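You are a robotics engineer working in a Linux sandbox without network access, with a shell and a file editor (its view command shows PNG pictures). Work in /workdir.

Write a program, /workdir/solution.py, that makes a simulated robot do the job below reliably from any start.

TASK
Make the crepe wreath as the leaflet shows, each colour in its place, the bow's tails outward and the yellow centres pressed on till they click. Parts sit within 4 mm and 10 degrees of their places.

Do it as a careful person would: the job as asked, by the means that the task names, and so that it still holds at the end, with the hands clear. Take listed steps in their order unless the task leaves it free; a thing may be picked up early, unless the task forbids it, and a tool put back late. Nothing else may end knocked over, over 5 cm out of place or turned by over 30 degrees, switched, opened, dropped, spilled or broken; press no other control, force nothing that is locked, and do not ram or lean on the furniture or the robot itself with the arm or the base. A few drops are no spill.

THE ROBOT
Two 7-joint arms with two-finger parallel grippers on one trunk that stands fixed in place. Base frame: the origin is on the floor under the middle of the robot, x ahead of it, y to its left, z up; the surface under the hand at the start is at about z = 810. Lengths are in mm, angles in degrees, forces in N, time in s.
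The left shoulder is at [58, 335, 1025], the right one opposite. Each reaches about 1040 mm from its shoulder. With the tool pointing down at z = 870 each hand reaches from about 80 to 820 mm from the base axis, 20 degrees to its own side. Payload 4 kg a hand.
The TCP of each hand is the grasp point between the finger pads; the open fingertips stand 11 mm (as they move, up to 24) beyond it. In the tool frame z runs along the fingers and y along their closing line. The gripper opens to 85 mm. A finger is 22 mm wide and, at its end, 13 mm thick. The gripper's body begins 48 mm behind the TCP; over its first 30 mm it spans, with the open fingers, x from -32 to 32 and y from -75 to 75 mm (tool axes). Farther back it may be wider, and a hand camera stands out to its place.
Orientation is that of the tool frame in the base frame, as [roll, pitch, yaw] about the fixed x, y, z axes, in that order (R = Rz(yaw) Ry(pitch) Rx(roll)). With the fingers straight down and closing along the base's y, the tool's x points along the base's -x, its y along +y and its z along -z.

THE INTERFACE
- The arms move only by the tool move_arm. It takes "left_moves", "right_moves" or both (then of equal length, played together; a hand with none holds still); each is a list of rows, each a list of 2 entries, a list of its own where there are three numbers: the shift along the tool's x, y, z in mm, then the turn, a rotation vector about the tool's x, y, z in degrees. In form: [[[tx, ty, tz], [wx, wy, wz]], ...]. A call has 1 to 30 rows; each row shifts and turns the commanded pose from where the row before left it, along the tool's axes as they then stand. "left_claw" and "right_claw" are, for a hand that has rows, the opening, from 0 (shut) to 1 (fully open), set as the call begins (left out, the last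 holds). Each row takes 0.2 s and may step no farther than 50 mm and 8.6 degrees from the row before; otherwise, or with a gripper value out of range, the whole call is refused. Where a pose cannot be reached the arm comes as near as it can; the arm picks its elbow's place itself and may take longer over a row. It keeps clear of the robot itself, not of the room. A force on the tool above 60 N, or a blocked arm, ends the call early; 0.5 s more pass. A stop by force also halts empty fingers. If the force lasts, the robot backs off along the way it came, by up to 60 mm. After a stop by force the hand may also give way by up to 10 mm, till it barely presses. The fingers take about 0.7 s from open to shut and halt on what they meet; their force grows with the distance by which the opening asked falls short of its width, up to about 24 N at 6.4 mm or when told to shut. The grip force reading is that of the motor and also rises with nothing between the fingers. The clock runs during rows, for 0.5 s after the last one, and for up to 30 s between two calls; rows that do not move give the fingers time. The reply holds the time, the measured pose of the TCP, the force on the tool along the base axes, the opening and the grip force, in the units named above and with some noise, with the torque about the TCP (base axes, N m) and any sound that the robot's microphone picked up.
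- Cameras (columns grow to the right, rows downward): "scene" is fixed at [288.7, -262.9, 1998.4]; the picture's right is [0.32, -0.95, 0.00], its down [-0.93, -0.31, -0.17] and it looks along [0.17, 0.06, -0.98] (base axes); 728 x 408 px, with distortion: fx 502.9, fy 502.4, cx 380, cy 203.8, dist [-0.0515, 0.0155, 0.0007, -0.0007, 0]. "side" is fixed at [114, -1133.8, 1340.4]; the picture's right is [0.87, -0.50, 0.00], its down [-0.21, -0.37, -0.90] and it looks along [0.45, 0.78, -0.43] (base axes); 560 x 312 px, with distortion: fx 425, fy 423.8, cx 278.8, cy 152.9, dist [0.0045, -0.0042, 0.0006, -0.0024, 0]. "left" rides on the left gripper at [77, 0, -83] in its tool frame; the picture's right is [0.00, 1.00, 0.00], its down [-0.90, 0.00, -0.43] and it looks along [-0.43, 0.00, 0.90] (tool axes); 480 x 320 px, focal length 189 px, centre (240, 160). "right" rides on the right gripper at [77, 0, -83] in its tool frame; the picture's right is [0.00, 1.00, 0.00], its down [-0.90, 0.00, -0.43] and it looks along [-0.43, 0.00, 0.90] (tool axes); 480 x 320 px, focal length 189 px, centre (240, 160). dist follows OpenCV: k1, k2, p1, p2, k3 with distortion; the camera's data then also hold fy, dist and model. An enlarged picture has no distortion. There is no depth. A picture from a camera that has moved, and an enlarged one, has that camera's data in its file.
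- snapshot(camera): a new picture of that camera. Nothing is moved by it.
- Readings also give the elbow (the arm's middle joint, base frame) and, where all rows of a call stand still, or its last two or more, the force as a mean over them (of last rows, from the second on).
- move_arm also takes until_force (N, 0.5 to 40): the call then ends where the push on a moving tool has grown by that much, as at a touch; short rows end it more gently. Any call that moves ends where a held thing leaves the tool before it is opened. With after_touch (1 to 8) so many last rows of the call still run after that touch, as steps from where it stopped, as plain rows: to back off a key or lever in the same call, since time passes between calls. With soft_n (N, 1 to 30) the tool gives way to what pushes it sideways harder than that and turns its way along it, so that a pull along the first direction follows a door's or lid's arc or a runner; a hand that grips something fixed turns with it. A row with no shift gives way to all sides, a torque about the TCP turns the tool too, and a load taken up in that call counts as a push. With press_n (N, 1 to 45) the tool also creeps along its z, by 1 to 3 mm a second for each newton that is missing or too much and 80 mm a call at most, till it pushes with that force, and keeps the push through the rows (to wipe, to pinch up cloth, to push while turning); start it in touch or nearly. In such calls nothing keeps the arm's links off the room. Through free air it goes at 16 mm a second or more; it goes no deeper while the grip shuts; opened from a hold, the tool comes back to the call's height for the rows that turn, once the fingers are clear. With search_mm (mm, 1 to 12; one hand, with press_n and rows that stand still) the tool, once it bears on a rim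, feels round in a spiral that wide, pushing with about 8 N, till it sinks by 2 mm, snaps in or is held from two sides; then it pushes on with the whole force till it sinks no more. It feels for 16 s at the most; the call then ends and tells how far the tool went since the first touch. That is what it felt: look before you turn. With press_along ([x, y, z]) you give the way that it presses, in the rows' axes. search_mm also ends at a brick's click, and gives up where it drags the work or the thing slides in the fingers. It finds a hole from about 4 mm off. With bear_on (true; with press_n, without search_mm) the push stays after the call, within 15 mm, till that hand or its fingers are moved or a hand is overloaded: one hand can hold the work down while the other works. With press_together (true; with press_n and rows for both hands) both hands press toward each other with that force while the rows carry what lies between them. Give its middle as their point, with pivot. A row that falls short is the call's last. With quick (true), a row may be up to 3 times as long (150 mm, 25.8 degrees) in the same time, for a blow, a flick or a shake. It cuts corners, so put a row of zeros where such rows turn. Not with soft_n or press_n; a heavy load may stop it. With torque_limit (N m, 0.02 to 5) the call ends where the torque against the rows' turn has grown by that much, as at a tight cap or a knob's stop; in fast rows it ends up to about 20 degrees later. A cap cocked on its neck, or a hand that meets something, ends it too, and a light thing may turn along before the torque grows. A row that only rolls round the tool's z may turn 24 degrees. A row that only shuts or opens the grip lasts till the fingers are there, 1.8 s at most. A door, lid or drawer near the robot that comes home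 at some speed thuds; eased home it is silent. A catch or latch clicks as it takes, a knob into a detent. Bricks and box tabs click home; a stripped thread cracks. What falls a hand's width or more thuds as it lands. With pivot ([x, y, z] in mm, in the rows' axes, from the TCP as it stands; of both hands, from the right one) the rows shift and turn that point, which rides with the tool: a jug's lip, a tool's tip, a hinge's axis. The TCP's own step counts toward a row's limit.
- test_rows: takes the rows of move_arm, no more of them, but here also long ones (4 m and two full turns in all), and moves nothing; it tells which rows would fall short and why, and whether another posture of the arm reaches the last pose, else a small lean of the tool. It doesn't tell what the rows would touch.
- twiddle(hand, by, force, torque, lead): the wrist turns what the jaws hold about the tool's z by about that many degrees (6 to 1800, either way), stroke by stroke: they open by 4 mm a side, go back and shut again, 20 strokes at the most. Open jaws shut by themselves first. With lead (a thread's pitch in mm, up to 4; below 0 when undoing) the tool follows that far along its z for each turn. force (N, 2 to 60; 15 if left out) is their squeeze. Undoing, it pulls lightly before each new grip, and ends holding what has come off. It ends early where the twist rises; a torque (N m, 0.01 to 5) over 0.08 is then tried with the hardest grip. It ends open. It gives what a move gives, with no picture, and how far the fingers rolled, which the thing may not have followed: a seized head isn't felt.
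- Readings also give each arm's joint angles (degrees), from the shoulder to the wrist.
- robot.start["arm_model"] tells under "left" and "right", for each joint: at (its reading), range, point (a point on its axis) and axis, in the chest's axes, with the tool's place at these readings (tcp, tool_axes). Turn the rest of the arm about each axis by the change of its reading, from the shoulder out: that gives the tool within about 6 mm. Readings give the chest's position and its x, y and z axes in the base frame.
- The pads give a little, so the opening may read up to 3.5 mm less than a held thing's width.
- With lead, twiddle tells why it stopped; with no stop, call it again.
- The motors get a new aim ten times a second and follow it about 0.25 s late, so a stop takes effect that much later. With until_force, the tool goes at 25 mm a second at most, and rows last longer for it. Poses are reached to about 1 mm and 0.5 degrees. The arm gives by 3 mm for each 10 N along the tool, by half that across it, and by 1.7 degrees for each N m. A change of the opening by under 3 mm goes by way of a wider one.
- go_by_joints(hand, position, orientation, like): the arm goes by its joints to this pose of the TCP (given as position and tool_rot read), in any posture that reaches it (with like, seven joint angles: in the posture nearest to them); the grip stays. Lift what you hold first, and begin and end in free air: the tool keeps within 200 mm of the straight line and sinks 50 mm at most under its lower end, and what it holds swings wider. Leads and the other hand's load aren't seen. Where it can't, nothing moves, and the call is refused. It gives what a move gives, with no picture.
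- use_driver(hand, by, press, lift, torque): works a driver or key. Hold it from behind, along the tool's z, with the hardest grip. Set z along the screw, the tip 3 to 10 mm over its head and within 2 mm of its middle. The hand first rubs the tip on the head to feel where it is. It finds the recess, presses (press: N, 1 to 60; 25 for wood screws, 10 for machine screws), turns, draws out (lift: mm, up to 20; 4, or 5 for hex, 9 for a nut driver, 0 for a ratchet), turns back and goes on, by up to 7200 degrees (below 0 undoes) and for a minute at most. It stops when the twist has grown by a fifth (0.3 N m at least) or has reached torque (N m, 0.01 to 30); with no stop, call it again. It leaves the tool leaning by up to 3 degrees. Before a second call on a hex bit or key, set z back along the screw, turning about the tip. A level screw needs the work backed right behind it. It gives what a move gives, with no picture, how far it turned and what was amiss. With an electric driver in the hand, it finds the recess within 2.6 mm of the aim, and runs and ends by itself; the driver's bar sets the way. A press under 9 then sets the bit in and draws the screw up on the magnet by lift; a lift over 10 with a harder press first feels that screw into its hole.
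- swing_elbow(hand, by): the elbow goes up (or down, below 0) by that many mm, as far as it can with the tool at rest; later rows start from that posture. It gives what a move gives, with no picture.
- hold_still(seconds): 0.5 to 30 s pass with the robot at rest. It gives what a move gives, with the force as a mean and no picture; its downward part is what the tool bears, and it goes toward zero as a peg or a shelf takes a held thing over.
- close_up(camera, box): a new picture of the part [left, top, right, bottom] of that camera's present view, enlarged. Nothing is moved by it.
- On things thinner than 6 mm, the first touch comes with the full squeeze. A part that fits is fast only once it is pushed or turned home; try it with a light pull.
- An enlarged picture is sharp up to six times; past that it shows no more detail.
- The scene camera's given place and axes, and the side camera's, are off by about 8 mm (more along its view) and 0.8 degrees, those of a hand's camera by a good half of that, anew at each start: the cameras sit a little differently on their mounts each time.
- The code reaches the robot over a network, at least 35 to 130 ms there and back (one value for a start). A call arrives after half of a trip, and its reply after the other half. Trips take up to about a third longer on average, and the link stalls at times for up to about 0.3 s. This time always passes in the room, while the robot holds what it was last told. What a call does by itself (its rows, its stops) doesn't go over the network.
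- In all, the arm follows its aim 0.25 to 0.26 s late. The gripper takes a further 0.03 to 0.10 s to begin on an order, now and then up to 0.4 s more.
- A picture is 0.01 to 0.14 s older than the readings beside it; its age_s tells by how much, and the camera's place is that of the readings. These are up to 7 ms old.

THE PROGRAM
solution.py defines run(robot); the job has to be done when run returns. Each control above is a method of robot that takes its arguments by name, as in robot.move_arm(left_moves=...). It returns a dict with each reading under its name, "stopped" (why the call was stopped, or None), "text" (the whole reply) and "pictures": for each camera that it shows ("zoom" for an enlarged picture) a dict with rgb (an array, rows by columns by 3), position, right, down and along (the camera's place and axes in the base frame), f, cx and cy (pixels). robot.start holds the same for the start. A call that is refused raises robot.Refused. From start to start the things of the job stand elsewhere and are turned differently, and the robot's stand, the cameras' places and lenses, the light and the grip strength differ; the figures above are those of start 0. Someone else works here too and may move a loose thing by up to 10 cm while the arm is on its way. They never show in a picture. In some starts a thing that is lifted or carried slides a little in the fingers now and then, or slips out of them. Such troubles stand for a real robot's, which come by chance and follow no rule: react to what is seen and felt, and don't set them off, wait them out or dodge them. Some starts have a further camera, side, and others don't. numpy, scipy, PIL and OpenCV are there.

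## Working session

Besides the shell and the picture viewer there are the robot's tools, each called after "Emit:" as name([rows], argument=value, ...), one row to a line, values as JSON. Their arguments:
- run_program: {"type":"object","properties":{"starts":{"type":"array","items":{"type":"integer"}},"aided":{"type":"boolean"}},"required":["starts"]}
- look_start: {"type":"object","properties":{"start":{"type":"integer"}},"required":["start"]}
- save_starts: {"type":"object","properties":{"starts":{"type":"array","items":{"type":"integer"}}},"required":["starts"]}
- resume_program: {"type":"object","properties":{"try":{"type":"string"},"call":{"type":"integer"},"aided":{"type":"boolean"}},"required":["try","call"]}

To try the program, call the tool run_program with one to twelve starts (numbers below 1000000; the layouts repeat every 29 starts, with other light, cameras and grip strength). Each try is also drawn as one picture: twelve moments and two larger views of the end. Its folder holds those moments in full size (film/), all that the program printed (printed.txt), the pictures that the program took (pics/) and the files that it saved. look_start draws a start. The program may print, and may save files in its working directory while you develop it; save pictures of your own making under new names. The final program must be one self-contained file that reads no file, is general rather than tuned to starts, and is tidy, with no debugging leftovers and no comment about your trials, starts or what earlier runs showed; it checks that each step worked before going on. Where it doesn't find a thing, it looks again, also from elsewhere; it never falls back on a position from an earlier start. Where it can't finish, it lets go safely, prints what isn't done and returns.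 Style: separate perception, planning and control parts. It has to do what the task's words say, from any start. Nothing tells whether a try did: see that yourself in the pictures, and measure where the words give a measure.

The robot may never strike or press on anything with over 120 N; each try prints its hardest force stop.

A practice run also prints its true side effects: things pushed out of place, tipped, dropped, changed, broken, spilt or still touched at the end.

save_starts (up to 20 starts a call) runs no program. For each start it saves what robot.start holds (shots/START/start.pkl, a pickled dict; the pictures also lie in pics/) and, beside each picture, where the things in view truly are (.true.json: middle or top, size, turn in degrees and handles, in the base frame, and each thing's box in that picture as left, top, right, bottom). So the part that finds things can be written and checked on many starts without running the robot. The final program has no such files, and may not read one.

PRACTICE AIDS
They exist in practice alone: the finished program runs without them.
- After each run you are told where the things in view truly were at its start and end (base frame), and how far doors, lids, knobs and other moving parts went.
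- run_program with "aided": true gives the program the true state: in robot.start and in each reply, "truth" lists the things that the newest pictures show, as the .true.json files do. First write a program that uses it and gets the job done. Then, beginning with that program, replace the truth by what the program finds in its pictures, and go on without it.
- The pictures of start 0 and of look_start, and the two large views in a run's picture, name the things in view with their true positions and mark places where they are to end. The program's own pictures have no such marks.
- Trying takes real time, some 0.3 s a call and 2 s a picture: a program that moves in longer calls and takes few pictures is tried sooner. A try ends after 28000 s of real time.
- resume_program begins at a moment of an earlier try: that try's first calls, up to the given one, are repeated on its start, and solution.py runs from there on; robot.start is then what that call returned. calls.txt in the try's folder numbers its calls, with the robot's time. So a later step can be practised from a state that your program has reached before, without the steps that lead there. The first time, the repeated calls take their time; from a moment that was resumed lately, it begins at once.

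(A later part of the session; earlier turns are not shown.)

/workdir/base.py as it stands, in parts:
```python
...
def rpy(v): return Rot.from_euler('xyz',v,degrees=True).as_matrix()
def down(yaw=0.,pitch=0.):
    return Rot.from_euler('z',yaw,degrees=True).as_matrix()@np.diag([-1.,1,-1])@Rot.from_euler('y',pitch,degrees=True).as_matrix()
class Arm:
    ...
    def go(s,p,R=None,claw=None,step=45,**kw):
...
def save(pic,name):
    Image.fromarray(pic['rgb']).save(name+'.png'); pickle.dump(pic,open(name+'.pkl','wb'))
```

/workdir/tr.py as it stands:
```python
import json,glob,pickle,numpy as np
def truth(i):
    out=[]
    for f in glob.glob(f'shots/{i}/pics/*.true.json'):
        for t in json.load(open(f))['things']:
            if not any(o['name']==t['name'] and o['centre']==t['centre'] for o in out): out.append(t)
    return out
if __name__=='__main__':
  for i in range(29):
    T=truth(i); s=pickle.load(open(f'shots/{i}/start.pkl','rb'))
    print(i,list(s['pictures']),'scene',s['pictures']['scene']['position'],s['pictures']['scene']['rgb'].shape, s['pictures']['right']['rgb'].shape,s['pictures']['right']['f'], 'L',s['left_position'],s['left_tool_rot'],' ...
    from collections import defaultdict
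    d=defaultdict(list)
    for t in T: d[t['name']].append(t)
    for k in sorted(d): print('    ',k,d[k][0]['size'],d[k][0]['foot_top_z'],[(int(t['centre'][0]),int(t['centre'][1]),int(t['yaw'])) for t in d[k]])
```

View /workdir/runs/003_start0/film.png

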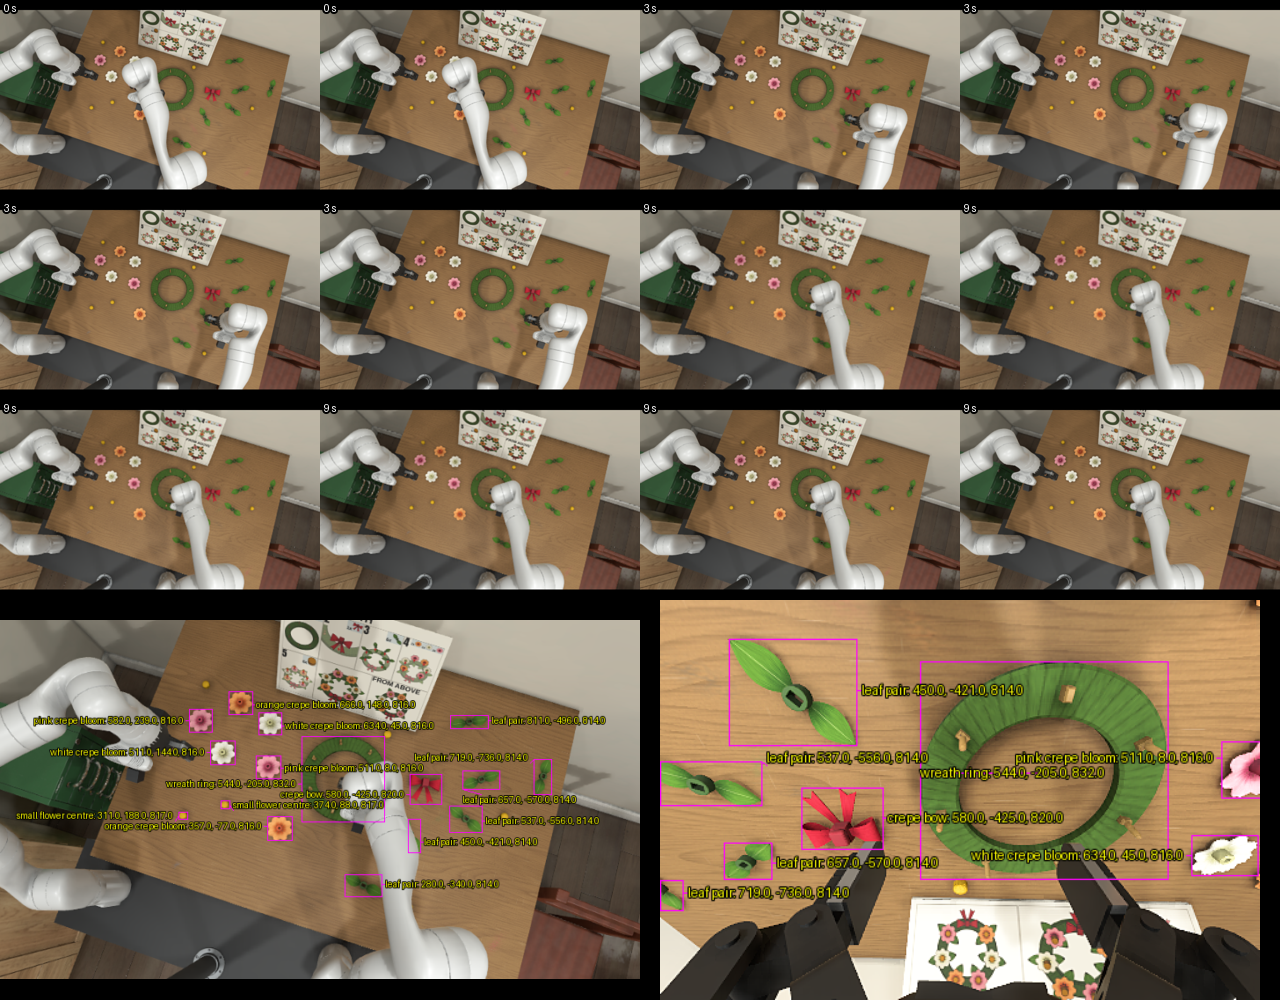

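View /workdir/runs/003_start0/a_leaflet.png

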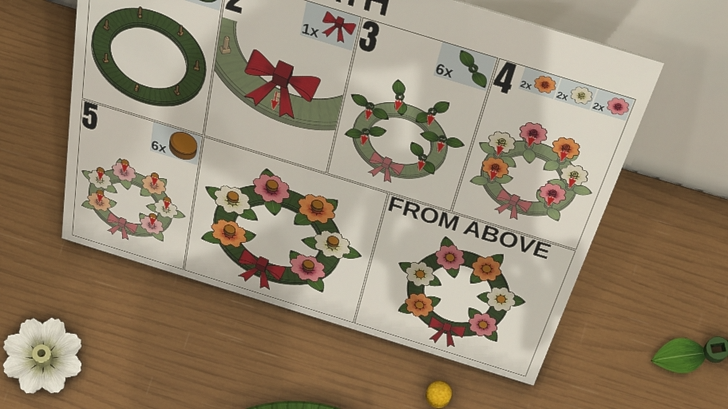

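View /workdir/runs/003_start0/a_ring.png

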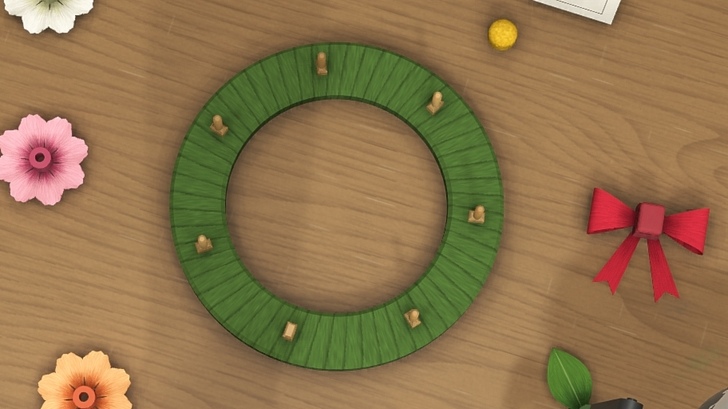

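View /workdir/runs/003_start0/b_zoom.png

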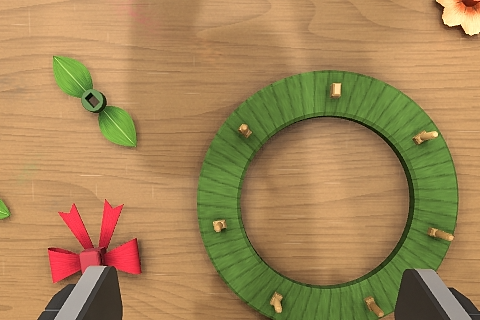

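```bash
cd /workdir; cat > geo.py <<'E'
import numpy as np, cv2, pickle
def project(pic,P):
    P=np.asarray(P,float); d=P-pic['position']
    x=d@pic['right'];y=d@pic['down'];z=d@pic['along']
    x=x/z;y=y/z
    if 'dist' in pic:
        k1,k2,p1,p2,k3=pic['dist'];r2=x*x+y*y;k=1+k1*r2+k2*r2**2+k3*r2**3
        x,y=x*k+2*p1*x*y+p2*(r2+2*x*x),y*k+p1*(r2+2*y*y)+2*p2*x*y
    return np.stack([pic['cx']+pic['f']*x,pic['cy']+pic.get('fy',pic['f'])*y],-1)
def ortho(pic,x0,x1,y0,y1,z,res):
    xs=np.arange(x1,x0,-res);ys=np.arange(y1,y0,-res)
    X,Y=np.meshgrid(xs,ys,indexing='ij')
    uv=project(pic,np.stack([X,Y,np.full_like(X,z)],-1)).astype(np.float32)
    return cv2.remap(pic['rgb'],uv[...,0]-.5,uv[...,1]-.5,cv2.INTER_CUBIC)
def start(i): return pickle.load(open(f'/workdir/shots/{i}/start.pkl','rb'))
E
python3 -c "
from geo import *
from tr import truth
from PIL import Image
tiles=[]
for i in range(29):
    s=start(i);T=truth(i)
    r=[t for t in T if t['name']=='wreath ring'][0]
    c=r['centre']
    im=ortho(s['pictures']['scene'],c[0]+120,c[0]+520,c[1]-280,c[1]+280,812,1.5).copy()
    cv2.putText(im,str(i),(5,25),0,.9,(0,0,255),2)
    tiles.append(im[:266,:373])
    dl=lambda p:np.hypot(p[0]-58,p[1]-335);dr=lambda p:np.hypot(p[0]-58,p[1]+335)
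    far=sorted([(int(min(dl(t['centre']),dr(t['centre']))),t['name'][:6]) for t in T if t is not r])[::-1][:4]
    print(i,c[:2],r['yaw'],r['foot_top_z'],'ring L %d R %d'%(dl(c),dr(c)),far,len(T), list(s['pictures']))
tiles.append(tiles[0]*0)
Image.fromarray(np.vstack([np.hstack(tiles[k*5:k*5+5]) for k in range(6)])).save('pics/m2.png')
"
```

```text
0 [544.0, -205.0] -92.0 [810.0, 854.0] ring L 726 R 503 [(773, 'leaf p'), (770, 'leaf p'), (644, 'white '), (643, 'leaf p')] 16 ['scene', 'right', 'left', 'side']
1 [575.0, -302.0] -93.0 [810.0, 854.0] ring L 820 R 518 [(742, 'leaf p'), (673, 'crepe '), (663, 'pink c'), (658, 'orange')] 16 ['scene', 'right', 'left', 'side']
2 [658.0, -200.0] -90.0 [810.0, 854.0] ring L 803 R 615 [(891, 'orange'), (764, 'leaf p'), (742, 'crepe '), (702, 'white ')] 16 ['scene', 'right', 'left', 'side']
3 [436.0, -181.0] 8.0 [810.0, 854.0] ring L 639 R 408 [(809, 'crepe '), (640, 'small '), (633, 'white '), (633, 'orange')] 16 ['scene', 'right', 'left', 'side']
4 [645.0, -269.0] -2.0 [810.0, 854.0] ring L 842 R 590 [(755, 'small '), (747, 'leaf p'), (718, 'leaf p'), (708, 'orange')] 16 ['scene', 'right', 'left', 'side']
5 [558.0, -150.0] -90.0 [810.0, 854.0] ring L 696 R 533 [(731, 'orange'), (667, 'crepe '), (662, 'leaf p'), (660, 'leaf p')] 16 ['scene', 'right', 'left', 'side']
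6 [612.0, -85.0] -88.0 [810.0, 854.0] ring L 695 R 607 [(794, 'leaf p'), (757, 'small '), (713, 'orange'), (607, 'white ')] 16 ['scene', 'right', 'left', 'side']
7 [571.0, -280.0] -176.0 [810.0, 854.0] ring L 800 R 515 [(737, 'crepe '), (678, 'small '), (595, 'leaf p'), (566, 'orange')] 16 ['scene', 'right', 'left', 'side']
8 [714.0, -176.0] -90.0 [810.0, 854.0] ring L 831 R 674 [(978, 'small '), (841, 'leaf p'), (808, 'crepe '), (795, 'orange')] 16 ['scene', 'right', 'left', 'side']
9 [558.0, -150.0] -90.0 [810.0, 854.0] ring L 696 R 533 [(676, 'crepe '), (628, 'orange'), (597, 'white '), (566, 'leaf p')] 16 ['scene', 'right', 'left', 'side']
10 [561.0, -324.0] -81.0 [810.0, 854.0] ring L 829 R 503 [(805, 'crepe '), (740, 'pink c'), (698, 'leaf p'), (687, 'small ')] 16 ['scene', 'right', 'left', 'side']
11 [688.0, -194.0] -97.0 [810.0, 854.0] ring L 822 R 645 [(770, 'pink c'), (756, 'orange'), (667, 'small '), (662, 'crepe ')] 16 ['scene', 'right', 'left', 'side']
12 [569.0, -137.0] -87.0 [810.0, 854.0] ring L 695 R 548 [(758, 'leaf p'), (711, 'white '), (657, 'white '), (627, 'crepe ')] 16 ['scene', 'right', 'left', 'side']
13 [598.0, -246.0] -88.0 [810.0, 854.0] ring L 793 R 547 [(768, 'crepe '), (742, 'leaf p'), (681, 'white '), (645, 'pink c')] 16 ['scene', 'right', 'left', 'side']
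14 [660.0, -179.0] 0.0 [810.0, 854.0] ring L 791 R 621 [(893, 'leaf p'), (722, 'orange'), (713, 'white '), (698, 'crepe ')] 16 ['scene', 'right', 'left', 'side']
15 [673.0, -292.0] -88.0 [810.0, 854.0] ring L 878 R 616 [(954, 'leaf p'), (866, 'crepe '), (781, 'white '), (757, 'leaf p')] 16 ['scene', 'right', 'left', 'side']
16 [623.0, -231.0] 9.0 [810.0, 854.0] ring L 799 R 574 [(875, 'leaf p'), (750, 'crepe '), (686, 'small '), (645, 'pink c')] 16 ['scene', 'right', 'left', 'side']
17 [558.0, -100.0] -90.0 [810.0, 854.0] ring L 662 R 552 [(771, 'leaf p'), (745, 'leaf p'), (726, 'orange'), (687, 'small ')] 16 ['scene', 'right', 'left', 'side']
18 [566.0, -176.0] -171.0 [810.0, 854.0] ring L 720 R 532 [(825, 'leaf p'), (647, 'leaf p'), (607, 'crepe '), (573, 'white ')] 16 ['scene', 'right', 'left', 'side']
19 [580.0, -136.0] -94.0 [810.0, 854.0] ring L 703 R 558 [(726, 'orange'), (715, 'crepe '), (604, 'white '), (571, 'leaf p')] 16 ['scene', 'right', 'left', 'side']
20 [658.0, -200.0] -90.0 [810.0, 854.0] ring L 803 R 615 [(853, 'orange'), (808, 'leaf p'), (781, 'pink c'), (651, 'orange')] 16 ['scene', 'right', 'left', 'side']
21 [452.0, -170.0] 178.0 [810.0, 854.0] ring L 640 R 427 [(834, 'leaf p'), (759, 'orange'), (742, 'leaf p'), (672, 'white ')] 16 ['scene', 'right', 'left', 'side']
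22 [550.0, -244.0] -89.0 [810.0, 854.0] ring L 759 R 500 [(844, 'leaf p'), (678, 'orange'), (672, 'small '), (635, 'crepe ')] 16 ['scene', 'right', 'left', 'side']
23 [608.0, -200.0] -90.0 [810.0, 854.0] ring L 767 R 566 [(862, 'crepe '), (791, 'orange'), (729, 'white '), (711, 'pink c')] 16 ['scene', 'right', 'left', 'side']
24 [389.0, -253.0] 153.0 [810.0, 854.0] ring L 674 R 341 [(797, 'leaf p'), (761, 'pink c'), (675, 'orange'), (660, 'leaf p')] 16 ['scene', 'right', 'left', 'side']
25 [580.0, -151.0] -87.0 [810.0, 854.0] ring L 713 R 553 [(790, 'leaf p'), (750, 'white '), (727, 'leaf p'), (650, 'small ')] 16 ['scene', 'right', 'left', 'side']
26 [392.0, -330.0] 83.0 [810.0, 854.0] ring L 744 R 334 [(846, 'leaf p'), (742, 'orange'), (717, 'small '), (659, 'leaf p')] 16 ['scene', 'right', 'left', 'side']
27 [558.0, -250.0] -90.0 [810.0, 854.0] ring L 769 R 507 [(725, 'crepe '), (673, 'small '), (664, 'pink c'), (643, 'leaf p')] 16 ['scene', 'right', 'left', 'side']
28 [566.0, -214.0] -102.0 [810.0, 854.0] ring L 747 R 522 [(752, 'leaf p'), (664, 'white '), (610, 'orange'), (608, 'pink c')] 16 ['scene', 'right', 'left', 'side']
```

View /workdir/pics/m2.png

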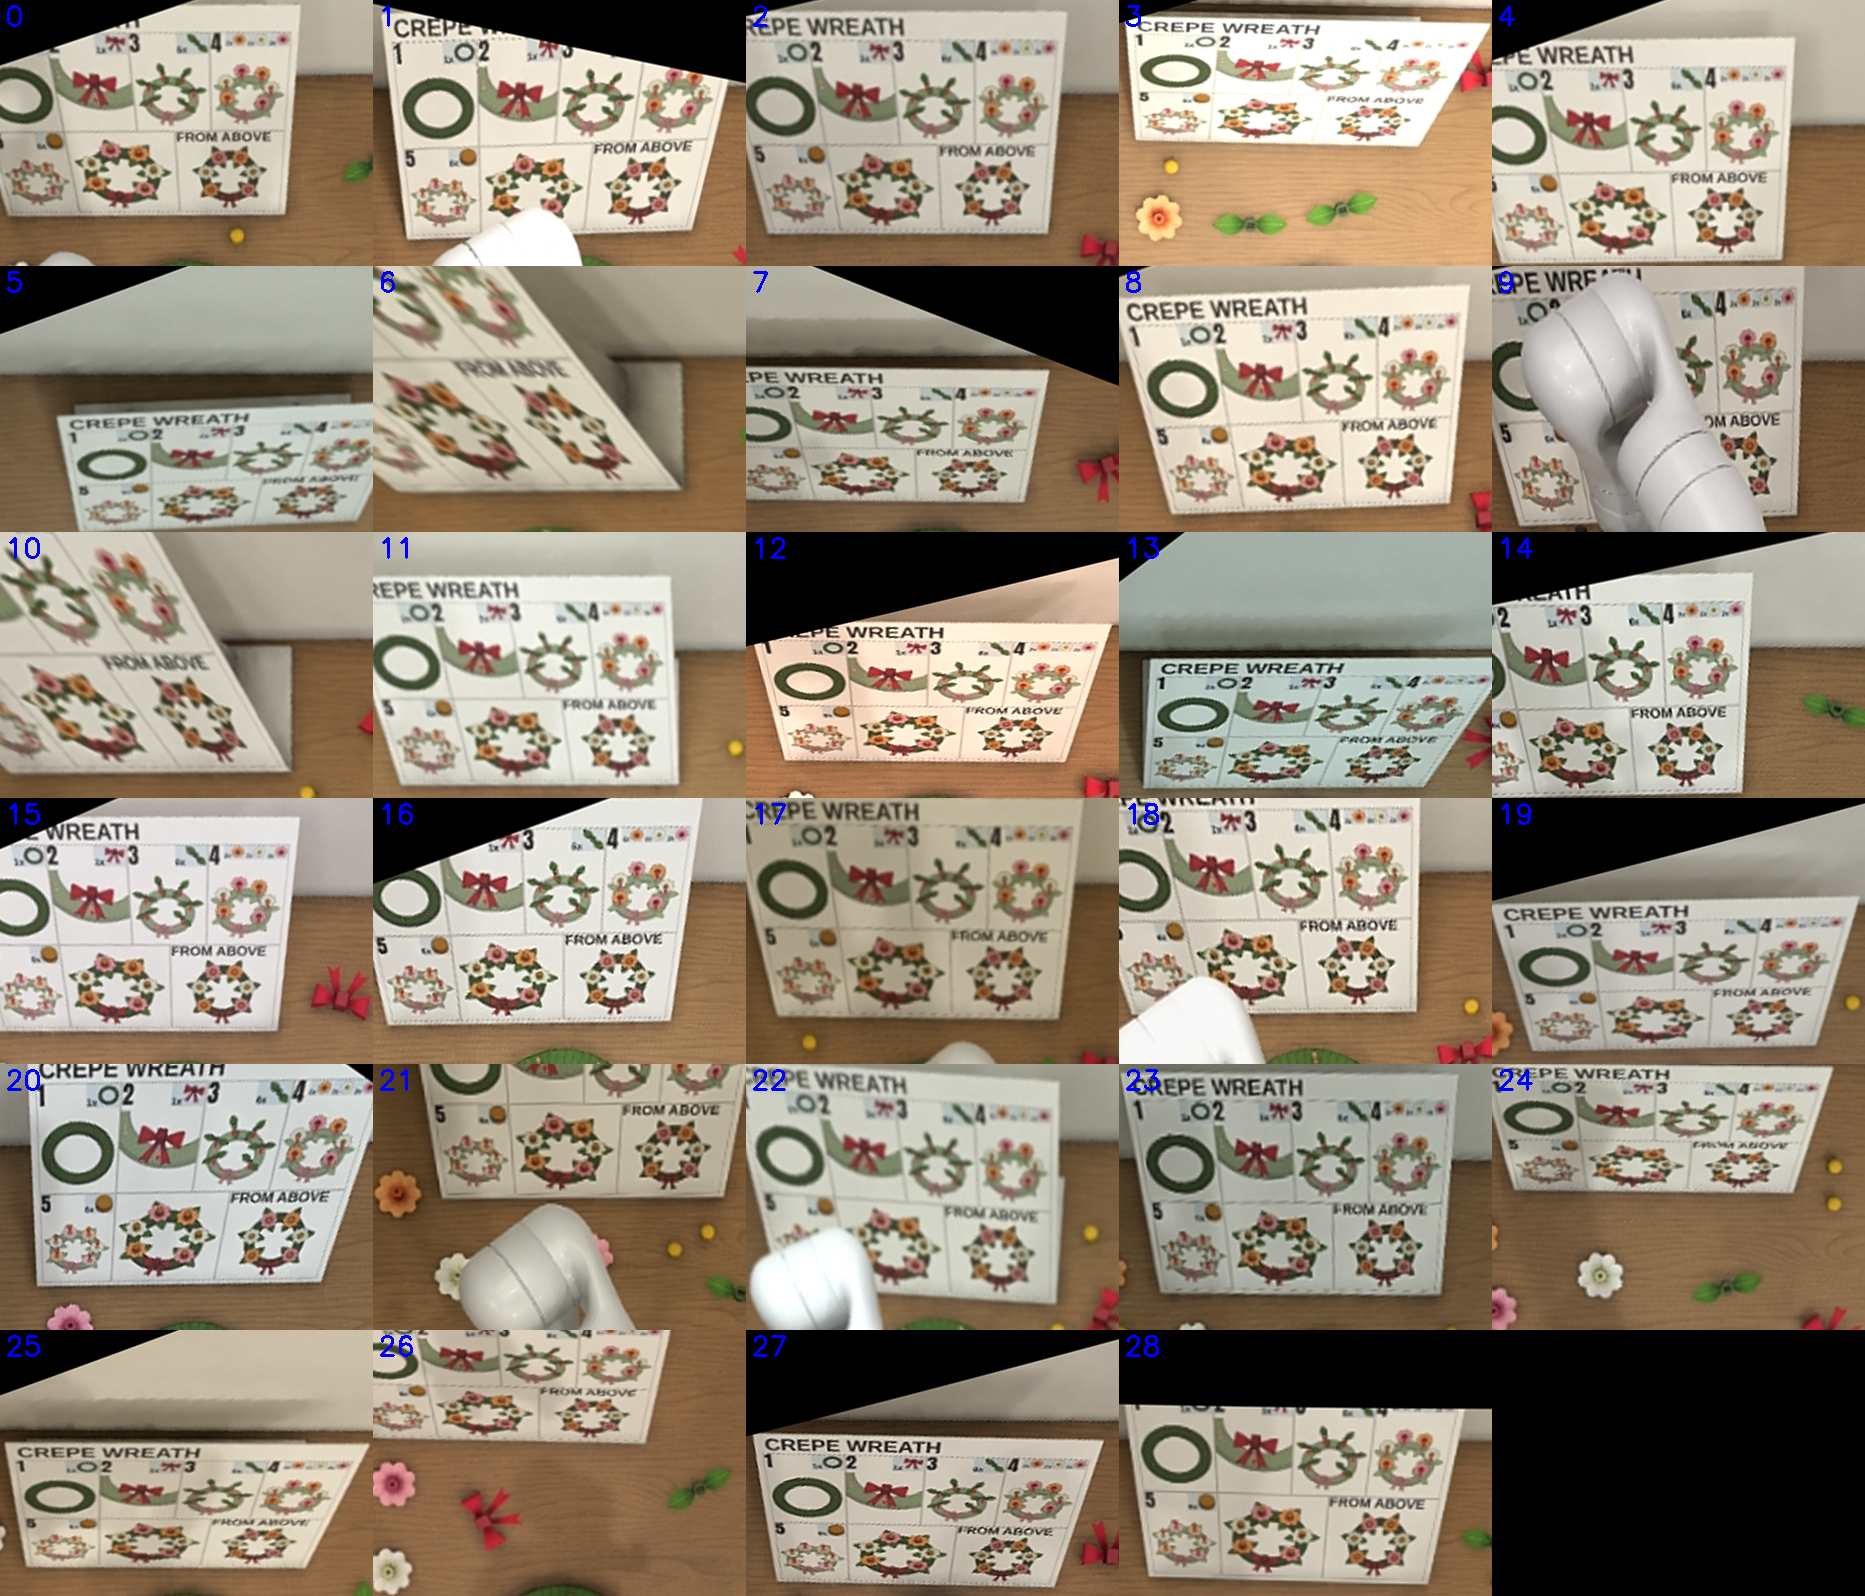

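```bash
cd /workdir; cat >> base.py <<'E'
def zoom(robot,arm,o,P,half,name):
    R=rpy(o[arm.h+'_tool_rot']);p=np.array(o[arm.h+'_position'])
    c=R.T@(np.array(P,float)-p)-np.array([77,0,-83.])
    al=np.array([-0.4307,0,0.9024]);dn=np.array([-0.9024,0,-0.4307])
    z=c@al;u=240+188.8*c[1]/z;v=160+188.8*(c@dn)/z
    w=max(40,half*188.8/z*1.5);h=w/1.5
    u=np.clip(u,w,480-w);v=np.clip(v,h,320-h)
    z=robot.close_up(camera=arm.h,box=[int(u-w),int(v-h),int(u+w),int(v+h)])
    print(name,z['text'])
    save(z['pictures']['zoom'],name)
E
cat base.py > solution.py; cat >> solution.py <<'E'
def run(robot):
    L=Arm(robot,'left');R=Arm(robot,'right')
    o=R.go([470,-205,900],down(0))
    for i in range(3): o=R.go(R.p)
    save(robot.snapshot(camera='right')['pictures']['right'],'a0')
    zoom(robot,R,o,[449,-207,835],20,'a1')
    zoom(robot,R,o,[487,-130,835],20,'a2')
    zoom(robot,R,o,[487,-282,835],20,'a3')
    o=R.go([530,-205,880],down(0))
    zoom(robot,R,o,[487,-130,835],20,'a4')
    zoom(robot,R,o,[565,-110,835],20,'a5')
    o=R.go([530,-205,920],down(0))
    o=R.go([500,-421,920],down(0))
    o=R.go([500,-421,860],down(0))
    save(robot.snapshot(camera='right')['pictures']['right'],'b0')
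    zoom(robot,R,o,[450,-421,815],20,'b1')
    o=R.go([450,-421,850],down(0))
    zoom(robot,R,o,[450,-421,815],20,'b2')
    o=R.go([450,-421,900],down(0))
    o=R.go([620,-425,900],down(0))
    zoom(robot,R,o,[580,-425,820],45,'c1')
    o=R.go([580,-425,860],down(0))
    zoom(robot,R,o,[580,-425,820],45,'c2')
    o=R.go([500,-425,1000],down(0))
    z=robot.close_up(camera='side',box=[195,130,288,192]);save(z['pictures']['zoom'],'s1')
    o=L.go([560,144,900],down(0))
    zoom(robot,L,o,[511,144,820],40,'d1')
    o=L.go([511,144,850],down(0))
    zoom(robot,L,o,[511,144,820],30,'d2')
    o=L.go([430,88,900],down(0))
    o=L.go([430,88,860],down(0))
    zoom(robot,L,o,[374,88,817],20,'e1')
    o=L.go([374,88,840],down(0))
    zoom(robot,L,o,[374,88,817],20,'e2')
    o=L.go([374,88,900],down(0),claw=0)
    o=L.go([374,88,900],down(0),claw=0)
    save(robot.snapshot(camera='left')['pictures']['left'],'f0')
    zoom(robot,L,o,[374,88,895],25,'f1')
E
```

```text
(no output)
```

Emit:
run_program(starts=[0], aided=true)

```text
start 0: the program ran to its end; ended at 28 s after 38 calls; force stops 0; side effects: none; picture: runs/004_start0/film.png
truly, at the start (base frame, mm): wreath ring middle [544.0, -205.0, 832.0], turned -92.0 degrees; leaf pair middle [280.0, -340.0, 814.0], turned 81.0 degrees; pink crepe bloom middle [511.0, 8.0, 816.0], turned -102.0 degrees; leaf pair middle [450.0, -421.0, 814.0], turned -138.0 degrees; white crepe bloom middle [511.0, 144.0, 816.0], turned -83.0 degrees; leaf pair middle [719.0, -736.0, 814.0], turned -5.0 degrees; orange crepe bloom middle [666.0, 148.0, 816.0], turned -82.0 degrees; leaf pair middle [657.0, -570.0, 814.0], turned -53.0 degrees; pink crepe bloom middle [582.0, 239.0, 816.0], turned 3.0 degrees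; leaf pair middle [811.0, -496.0, 814.0], turned 117.0 degrees; white crepe bloom middle [634.0, 45.0, 816.0], turned -4.0 degrees; leaf pair middle [537.0, -556.0, 814.0], turned -111.0 degrees; orange crepe bloom middle [357.0, -77.0, 816.0], turned 90.0 degrees; crepe bow middle [580.0, -425.0, 820.0], turned -173.0 degrees; small flower centre middle [311.0, 188.0, 817.0], turned -7.0 degrees; small flower centre middle [374.0, 88.0, 817.0], turned -105.0 degrees
truly, at the end (base frame, mm): wreath ring middle [544.0, -205.0, 832.0], turned -92.0 degrees; leaf pair middle [280.0, -340.0, 814.0], turned 81.0 degrees; pink crepe bloom middle [511.0, 8.0, 816.0], turned -102.0 degrees; leaf pair middle [450.0, -421.0, 814.0], turned -138.0 degrees; white crepe bloom middle [511.0, 144.0, 816.0], turned -83.0 degrees; leaf pair middle [719.0, -736.0, 814.0], turned -5.0 degrees; orange crepe bloom middle [666.0, 148.0, 816.0], turned -82.0 degrees; leaf pair middle [657.0, -570.0, 814.0], turned -53.0 degrees; pink crepe bloom middle [582.0, 239.0, 816.0], turned 3.0 degrees; leaf pair middle [811.0, -496.0, 814.0], turned 117.0 degrees; white crepe bloom middle [634.0, 45.0, 816.0], turned -4.0 degrees; leaf pair middle [537.0, -556.0, 814.0], turned -111.0 degrees; orange crepe bloom middle [357.0, -77.0, 816.0], turned 90.0 degrees; crepe bow middle [580.0, -425.0, 820.0], turned -173.0 degrees; small flower centre middle [311.0, 188.0, 817.0], turned -7.0 degrees; small flower centre middle [374.0, 88.0, 817.0], turned -105.0 degrees
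900.] -> [470.7, -204.2, 900.7] [-180.0, 0.0, 180.0] F [0.6, 0.4, -0.3] w 84.9 0.0 None 4.1
a1 6.00 times; it has an f, cx and cy of its own
a2 6.00 times; it has an f, cx and cy of its own
a3 6.00 times; it has an f, cx and cy of its own
right [ 530 -205  880] -> [531.0, -204.7, 880.3] [180.0, -0.2, -180.0] F [1.1, 0.2, -0.3] w 84.9 0.1 None 6.1
a4 5.52 times; it has an f, cx and cy of its own
a5 6.00 times; it has an f, cx and cy of its own
right [ 530 -205  920] -> [530.1, -206.4, 920.4] [180.0, 0.1, 179.9] F [0.5, 0.0, -0.6] w 84.9 0.1 None 7.4
right [ 500 -421  920] -> [499.8, -422.4, 922.0] [179.8, 0.1, -180.0] F [0.3, -0.2, 0.8] w 84.9 0.0 None 9.0
right [ 500 -421  860] -> [500.3, -421.0, 860.2] [-180.0, -0.1, 179.9] F [0.9, 1.8, 0.1] w 84.9 0.0 None 10.0
b1 5.39 times; it has an f, cx and cy of its own
right [ 450 -421  850] -> [449.2, -422.3, 852.3] [-179.9, 0.1, 180.0] F [-0.8, 0.3, 0.6] w 84.9 0.1 None 11.5
b2 5.93 times; it has an f, cx and cy of its own
right [ 450 -421  900] -> [449.2, -421.3, 900.8] [-179.9, 0.1, 180.0] F [0.5, 0.2, 0.2] w 84.9 0.1 None 12.8
right [ 620 -425  900] -> [618.0, -422.7, 899.0] [179.9, -0.3, 180.0] F [0.0, -0.2, -0.7] w 84.9 0.1 None 14.2
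c1 3.08 times; it has an f, cx and cy of its own
right [ 580 -425  860] -> [578.8, -423.8, 860.7] [-179.9, 0.1, 179.9] F [-0.1, 0.2, 0.1] w 84.9 0.0 None 15.4
c2 2.73 times; it has an f, cx and cy of its own
right [ 500 -425 1000] -> [498.2, -424.1, 1000.5] [-179.9, 0.2, 179.9] F [0.0, -0.1, 0.3] w 84.9 0.0 None 17.1
left [560 144 900] -> [559.2, 143.4, 901.2] [-179.9, 0.1, 180.0] F [0.4, -0.1, 0.2] w 85.2 0.1 None 19.9
d1 3.40 times; it has an f, cx and cy of its own
left [511 144 850] -> [511.1, 142.5, 850.0] [-179.9, 0.0, 180.0] F [0.6, 0.3, -1.0] w 85.2 0.0 None 21.9
d2 3.81 times; it has an f, cx and cy of its own
left [430  88 900] -> [430.2, 88.1, 898.4] [179.9, 0.3, 180.0] F [-0.2, 1.0, 0.0] w 85.2 0.0 None 23.4
left [430  88 860] -> [430.2, 90.2, 859.1] [180.0, 0.0, 180.0] F [-0.2, -0.3, 0.0] w 85.2 0.0 None 24.3
e1 5.16 times; it has an f, cx and cy of its own
left [374  88 840] -> [374.0, 88.3, 840.8] [-180.0, 0.2, -180.0] F [-1.1, 0.0, -0.4] w 85.2 0.1 None 25.6
e2 5.42 times; it has an f, cx and cy of its own
left [374  88 900] -> [375.3, 87.8, 900.3] [-179.8, -0.1, 179.9] F [-0.5, -0.5, 0.4] w 0.1 14.5 None 26.9
left [374  88 900] -> [375.1, 87.8, 899.8] [-179.9, -0.2, 179.9] F [-0.7, 0.4, 0.0] w 0.1 16.8 None 27.7
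f1 3.81 times; it has an f, cx and cy of its own
```

```bash
cd /workdir; cat > mont.py <<'E'
import sys,cv2,numpy as np,os
from PIL import Image
def mont(files,out,cols=3,w=480,h=320):
    t=[]
    for f in files:
        im=np.array(Image.open(f).convert('RGB')) if isinstance(f,str) else f
        s=min(w/im.shape[1],h/im.shape[0]); im=cv2.resize(im,None,fx=s,fy=s,interpolation=cv2.INTER_CUBIC if s>1 else cv2.INTER_AREA)
        c=np.zeros((h,w,3),np.uint8);c[:im.shape[0],:im.shape[1]]=im[:h,:w]
        if isinstance(f,str): cv2.putText(c,os.path.basename(f)[:-4],(3,14),0,.5,(0,0,255),1)
        t.append(c)
    while len(t)%cols:t.append(t[0]*0)
    Image.fromarray(np.vstack([np.hstack(t[i:i+cols]) for i in range(0,len(t),cols)])).save(out)
if __name__=='__main__':
    mont(sys.argv[4:],sys.argv[1],int(sys.argv[2]),int(sys.argv[3]),int(sys.argv[3])*2//3)
E
D=runs/004_start0; head -8 $D/printed.txt; python3 mont.py pics/m.png 3 600 $D/{a0,a1,a2,a3,a4,a5,b0,b1,b2}.png; python3 mont.py pics/m2.png 3 600 $D/{c1,c2,s1,d1,d2,e1,e2,f0,f1}.png
```

```text
right [ 470 -205  900] -> [470.7, -204.5, 900.0] [179.9, -0.1, 179.9] F [0.2, 0.5, -0.3] w 84.9 0.0 None 1.6
right [ 470. -205.  900.] -> [470.7, -204.3, 900.8] [-180.0, 0.0, 180.0] F [0.4, 0.1, -0.4] w 84.9 0.1 None 2.4
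right [ 470. -205.  900.] -> [470.8, -204.3, 900.8] [-180.0, 0.0, 180.0] F [-0.5, 0.5, 0.0] w 84.9 0.0 None 3.2
right [ 470. -205.  900.] -> [470.7, -204.2, 900.7] [-180.0, 0.0, 180.0] F [0.6, 0.4, -0.3] w 84.9 0.0 None 4.1
a1 6.00 times; it has an f, cx and cy of its own
a2 6.00 times; it has an f, cx and cy of its own
a3 6.00 times; it has an f, cx and cy of its own
right [ 530 -205  880] -> [531.0, -204.7, 880.3] [180.0, -0.2, -180.0] F [1.1, 0.2, -0.3] w 84.9 0.1 None 6.1
```

View /workdir/pics/m.png

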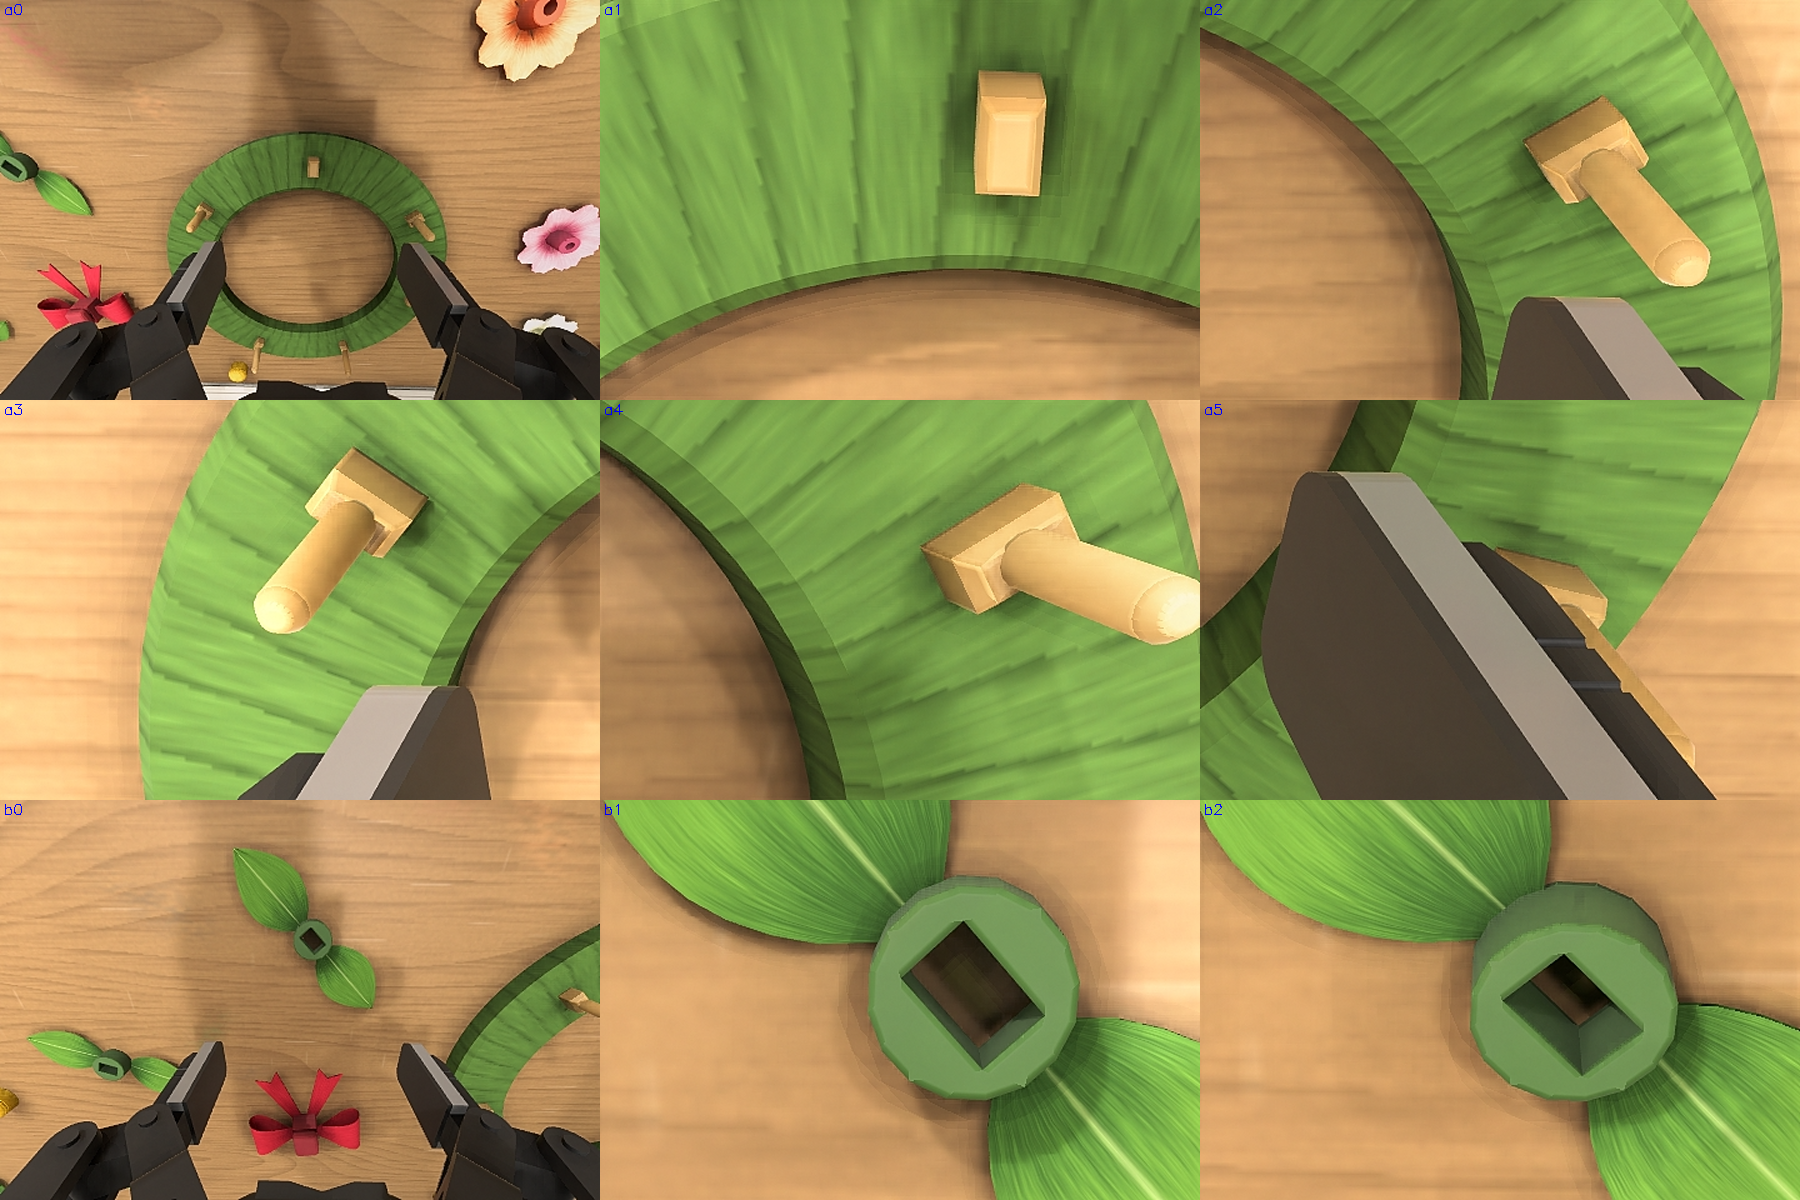

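View /workdir/pics/m2.png

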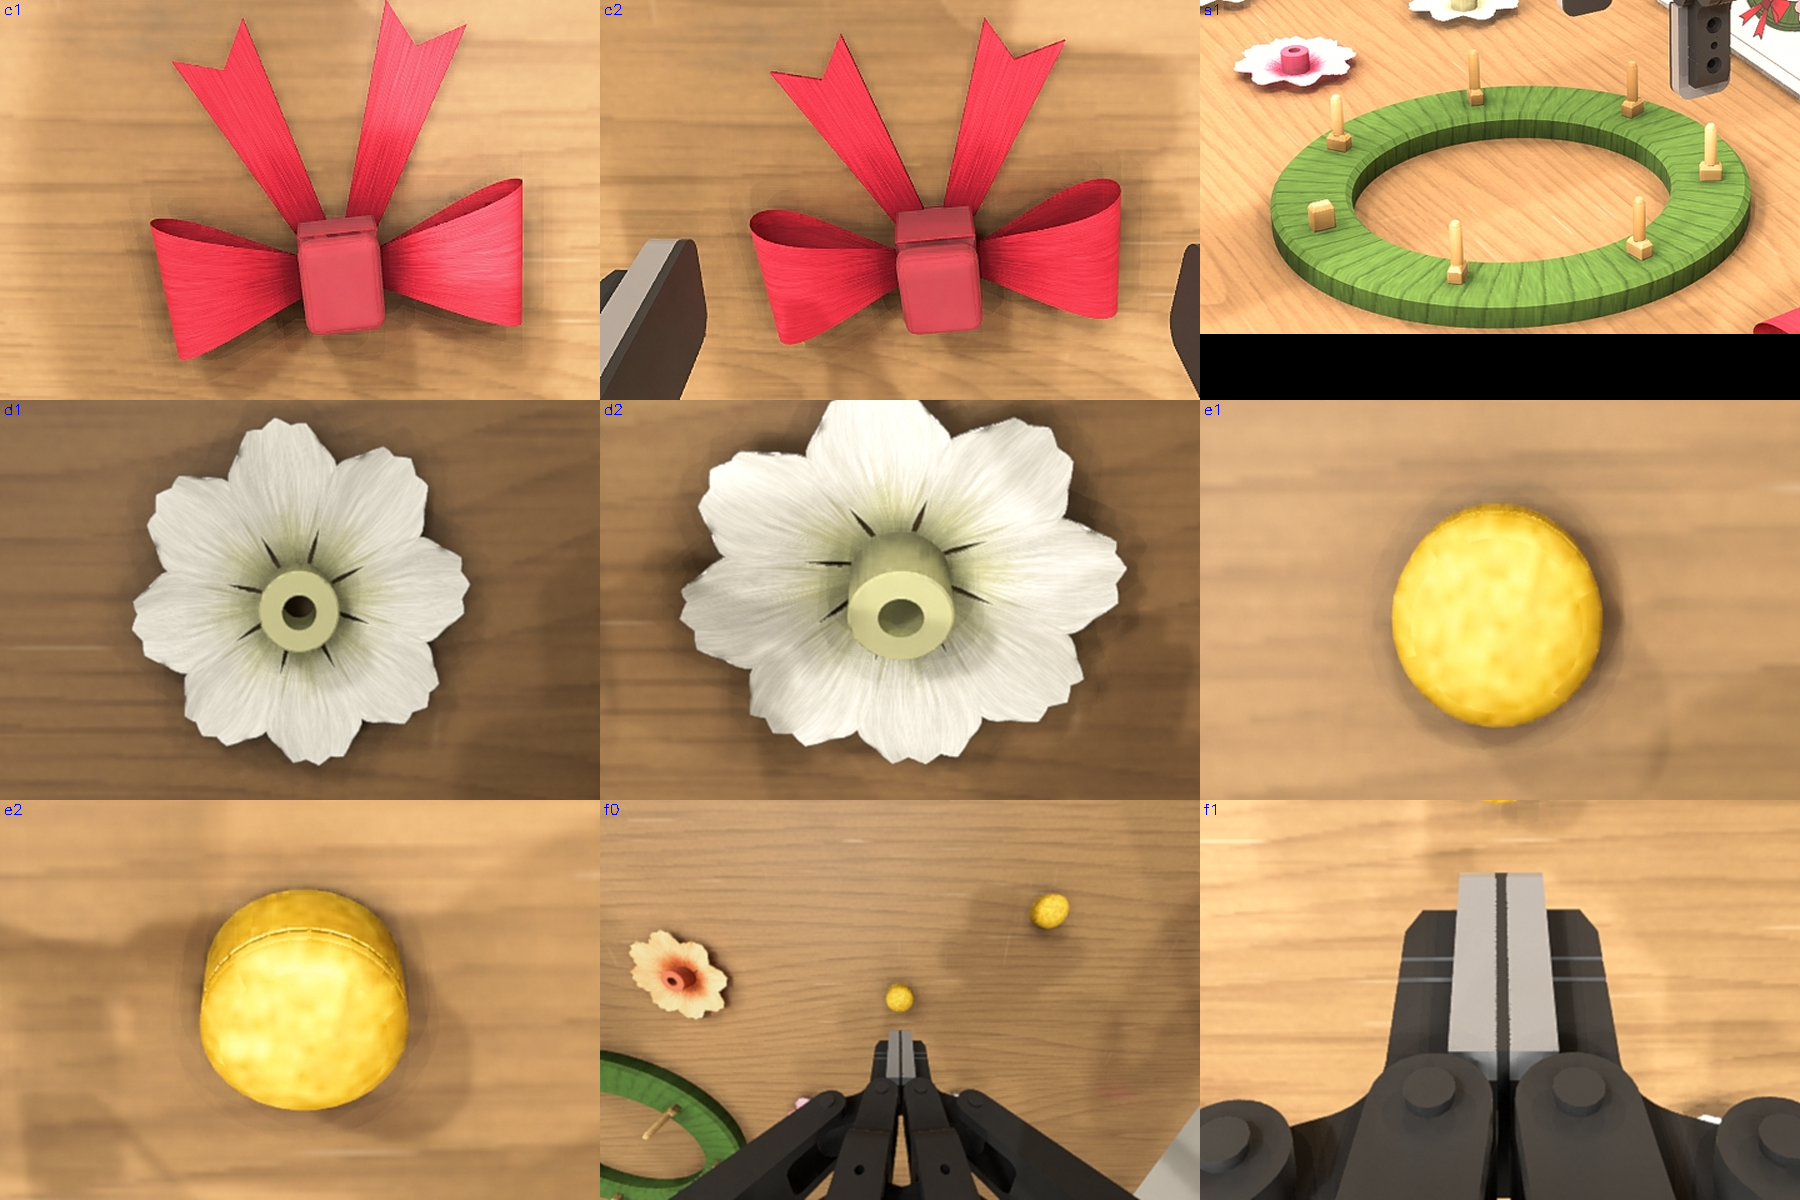

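```bash
cd /workdir; cat > meas.py <<'E'
from geo import *
from mont import mont
from PIL import Image
def L(n,d='runs/004_start0'): return pickle.load(open(f'{d}/{n}.pkl','rb'))
def back(pic,uv,z):
    uv=np.asarray(uv,float)
    r=pic['along']+((uv[...,0]-pic['cx'])/pic['f'])[...,None]*pic['right']+((uv[...,1]-pic['cy'])/pic['f'])[...,None]*pic['down']
    return pic['position']+r*((z-pic['position'][2])/r[...,2])[...,None]
def grid(pic,c,z,half,res):
    im=ortho(pic,c[0]-half,c[0]+half,c[1]-half,c[1]+half,z,res).copy()
    n=im.shape[0]
    st=5 if half<30 else 10
    for k in np.arange(-100,100,st):
        q=int((k+half)/res)
        if 0<=q<n:
            im[q,::3]=(0,0,255) if k==0 else (255,255,255); im[::3,q]=(0,0,255) if k==0 else (255,255,255)
    return im
if __name__=='__main__':
  t=[grid(L('b1'),(450,-421),819,15,.05),grid(L('b2'),(450,-421),819,15,.05),grid(L('d1'),(511,144),823,15,.05),grid(L('d2'),(511,144),823,15,.05),grid(L('e1'),(374,88),820,15,.05),grid(L('c1'),(580,-425),825,50,1/6),grid(L('a1'),(449,-202),824,15,.05),grid(L('a2'),(487,-130),824,15,.05),grid(L('a2'),(487,-130),852,15,.05)]
  mont(t,'pics/m.png',3,600,600)
E
python3 meas.py
```

```text
(no output)
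```

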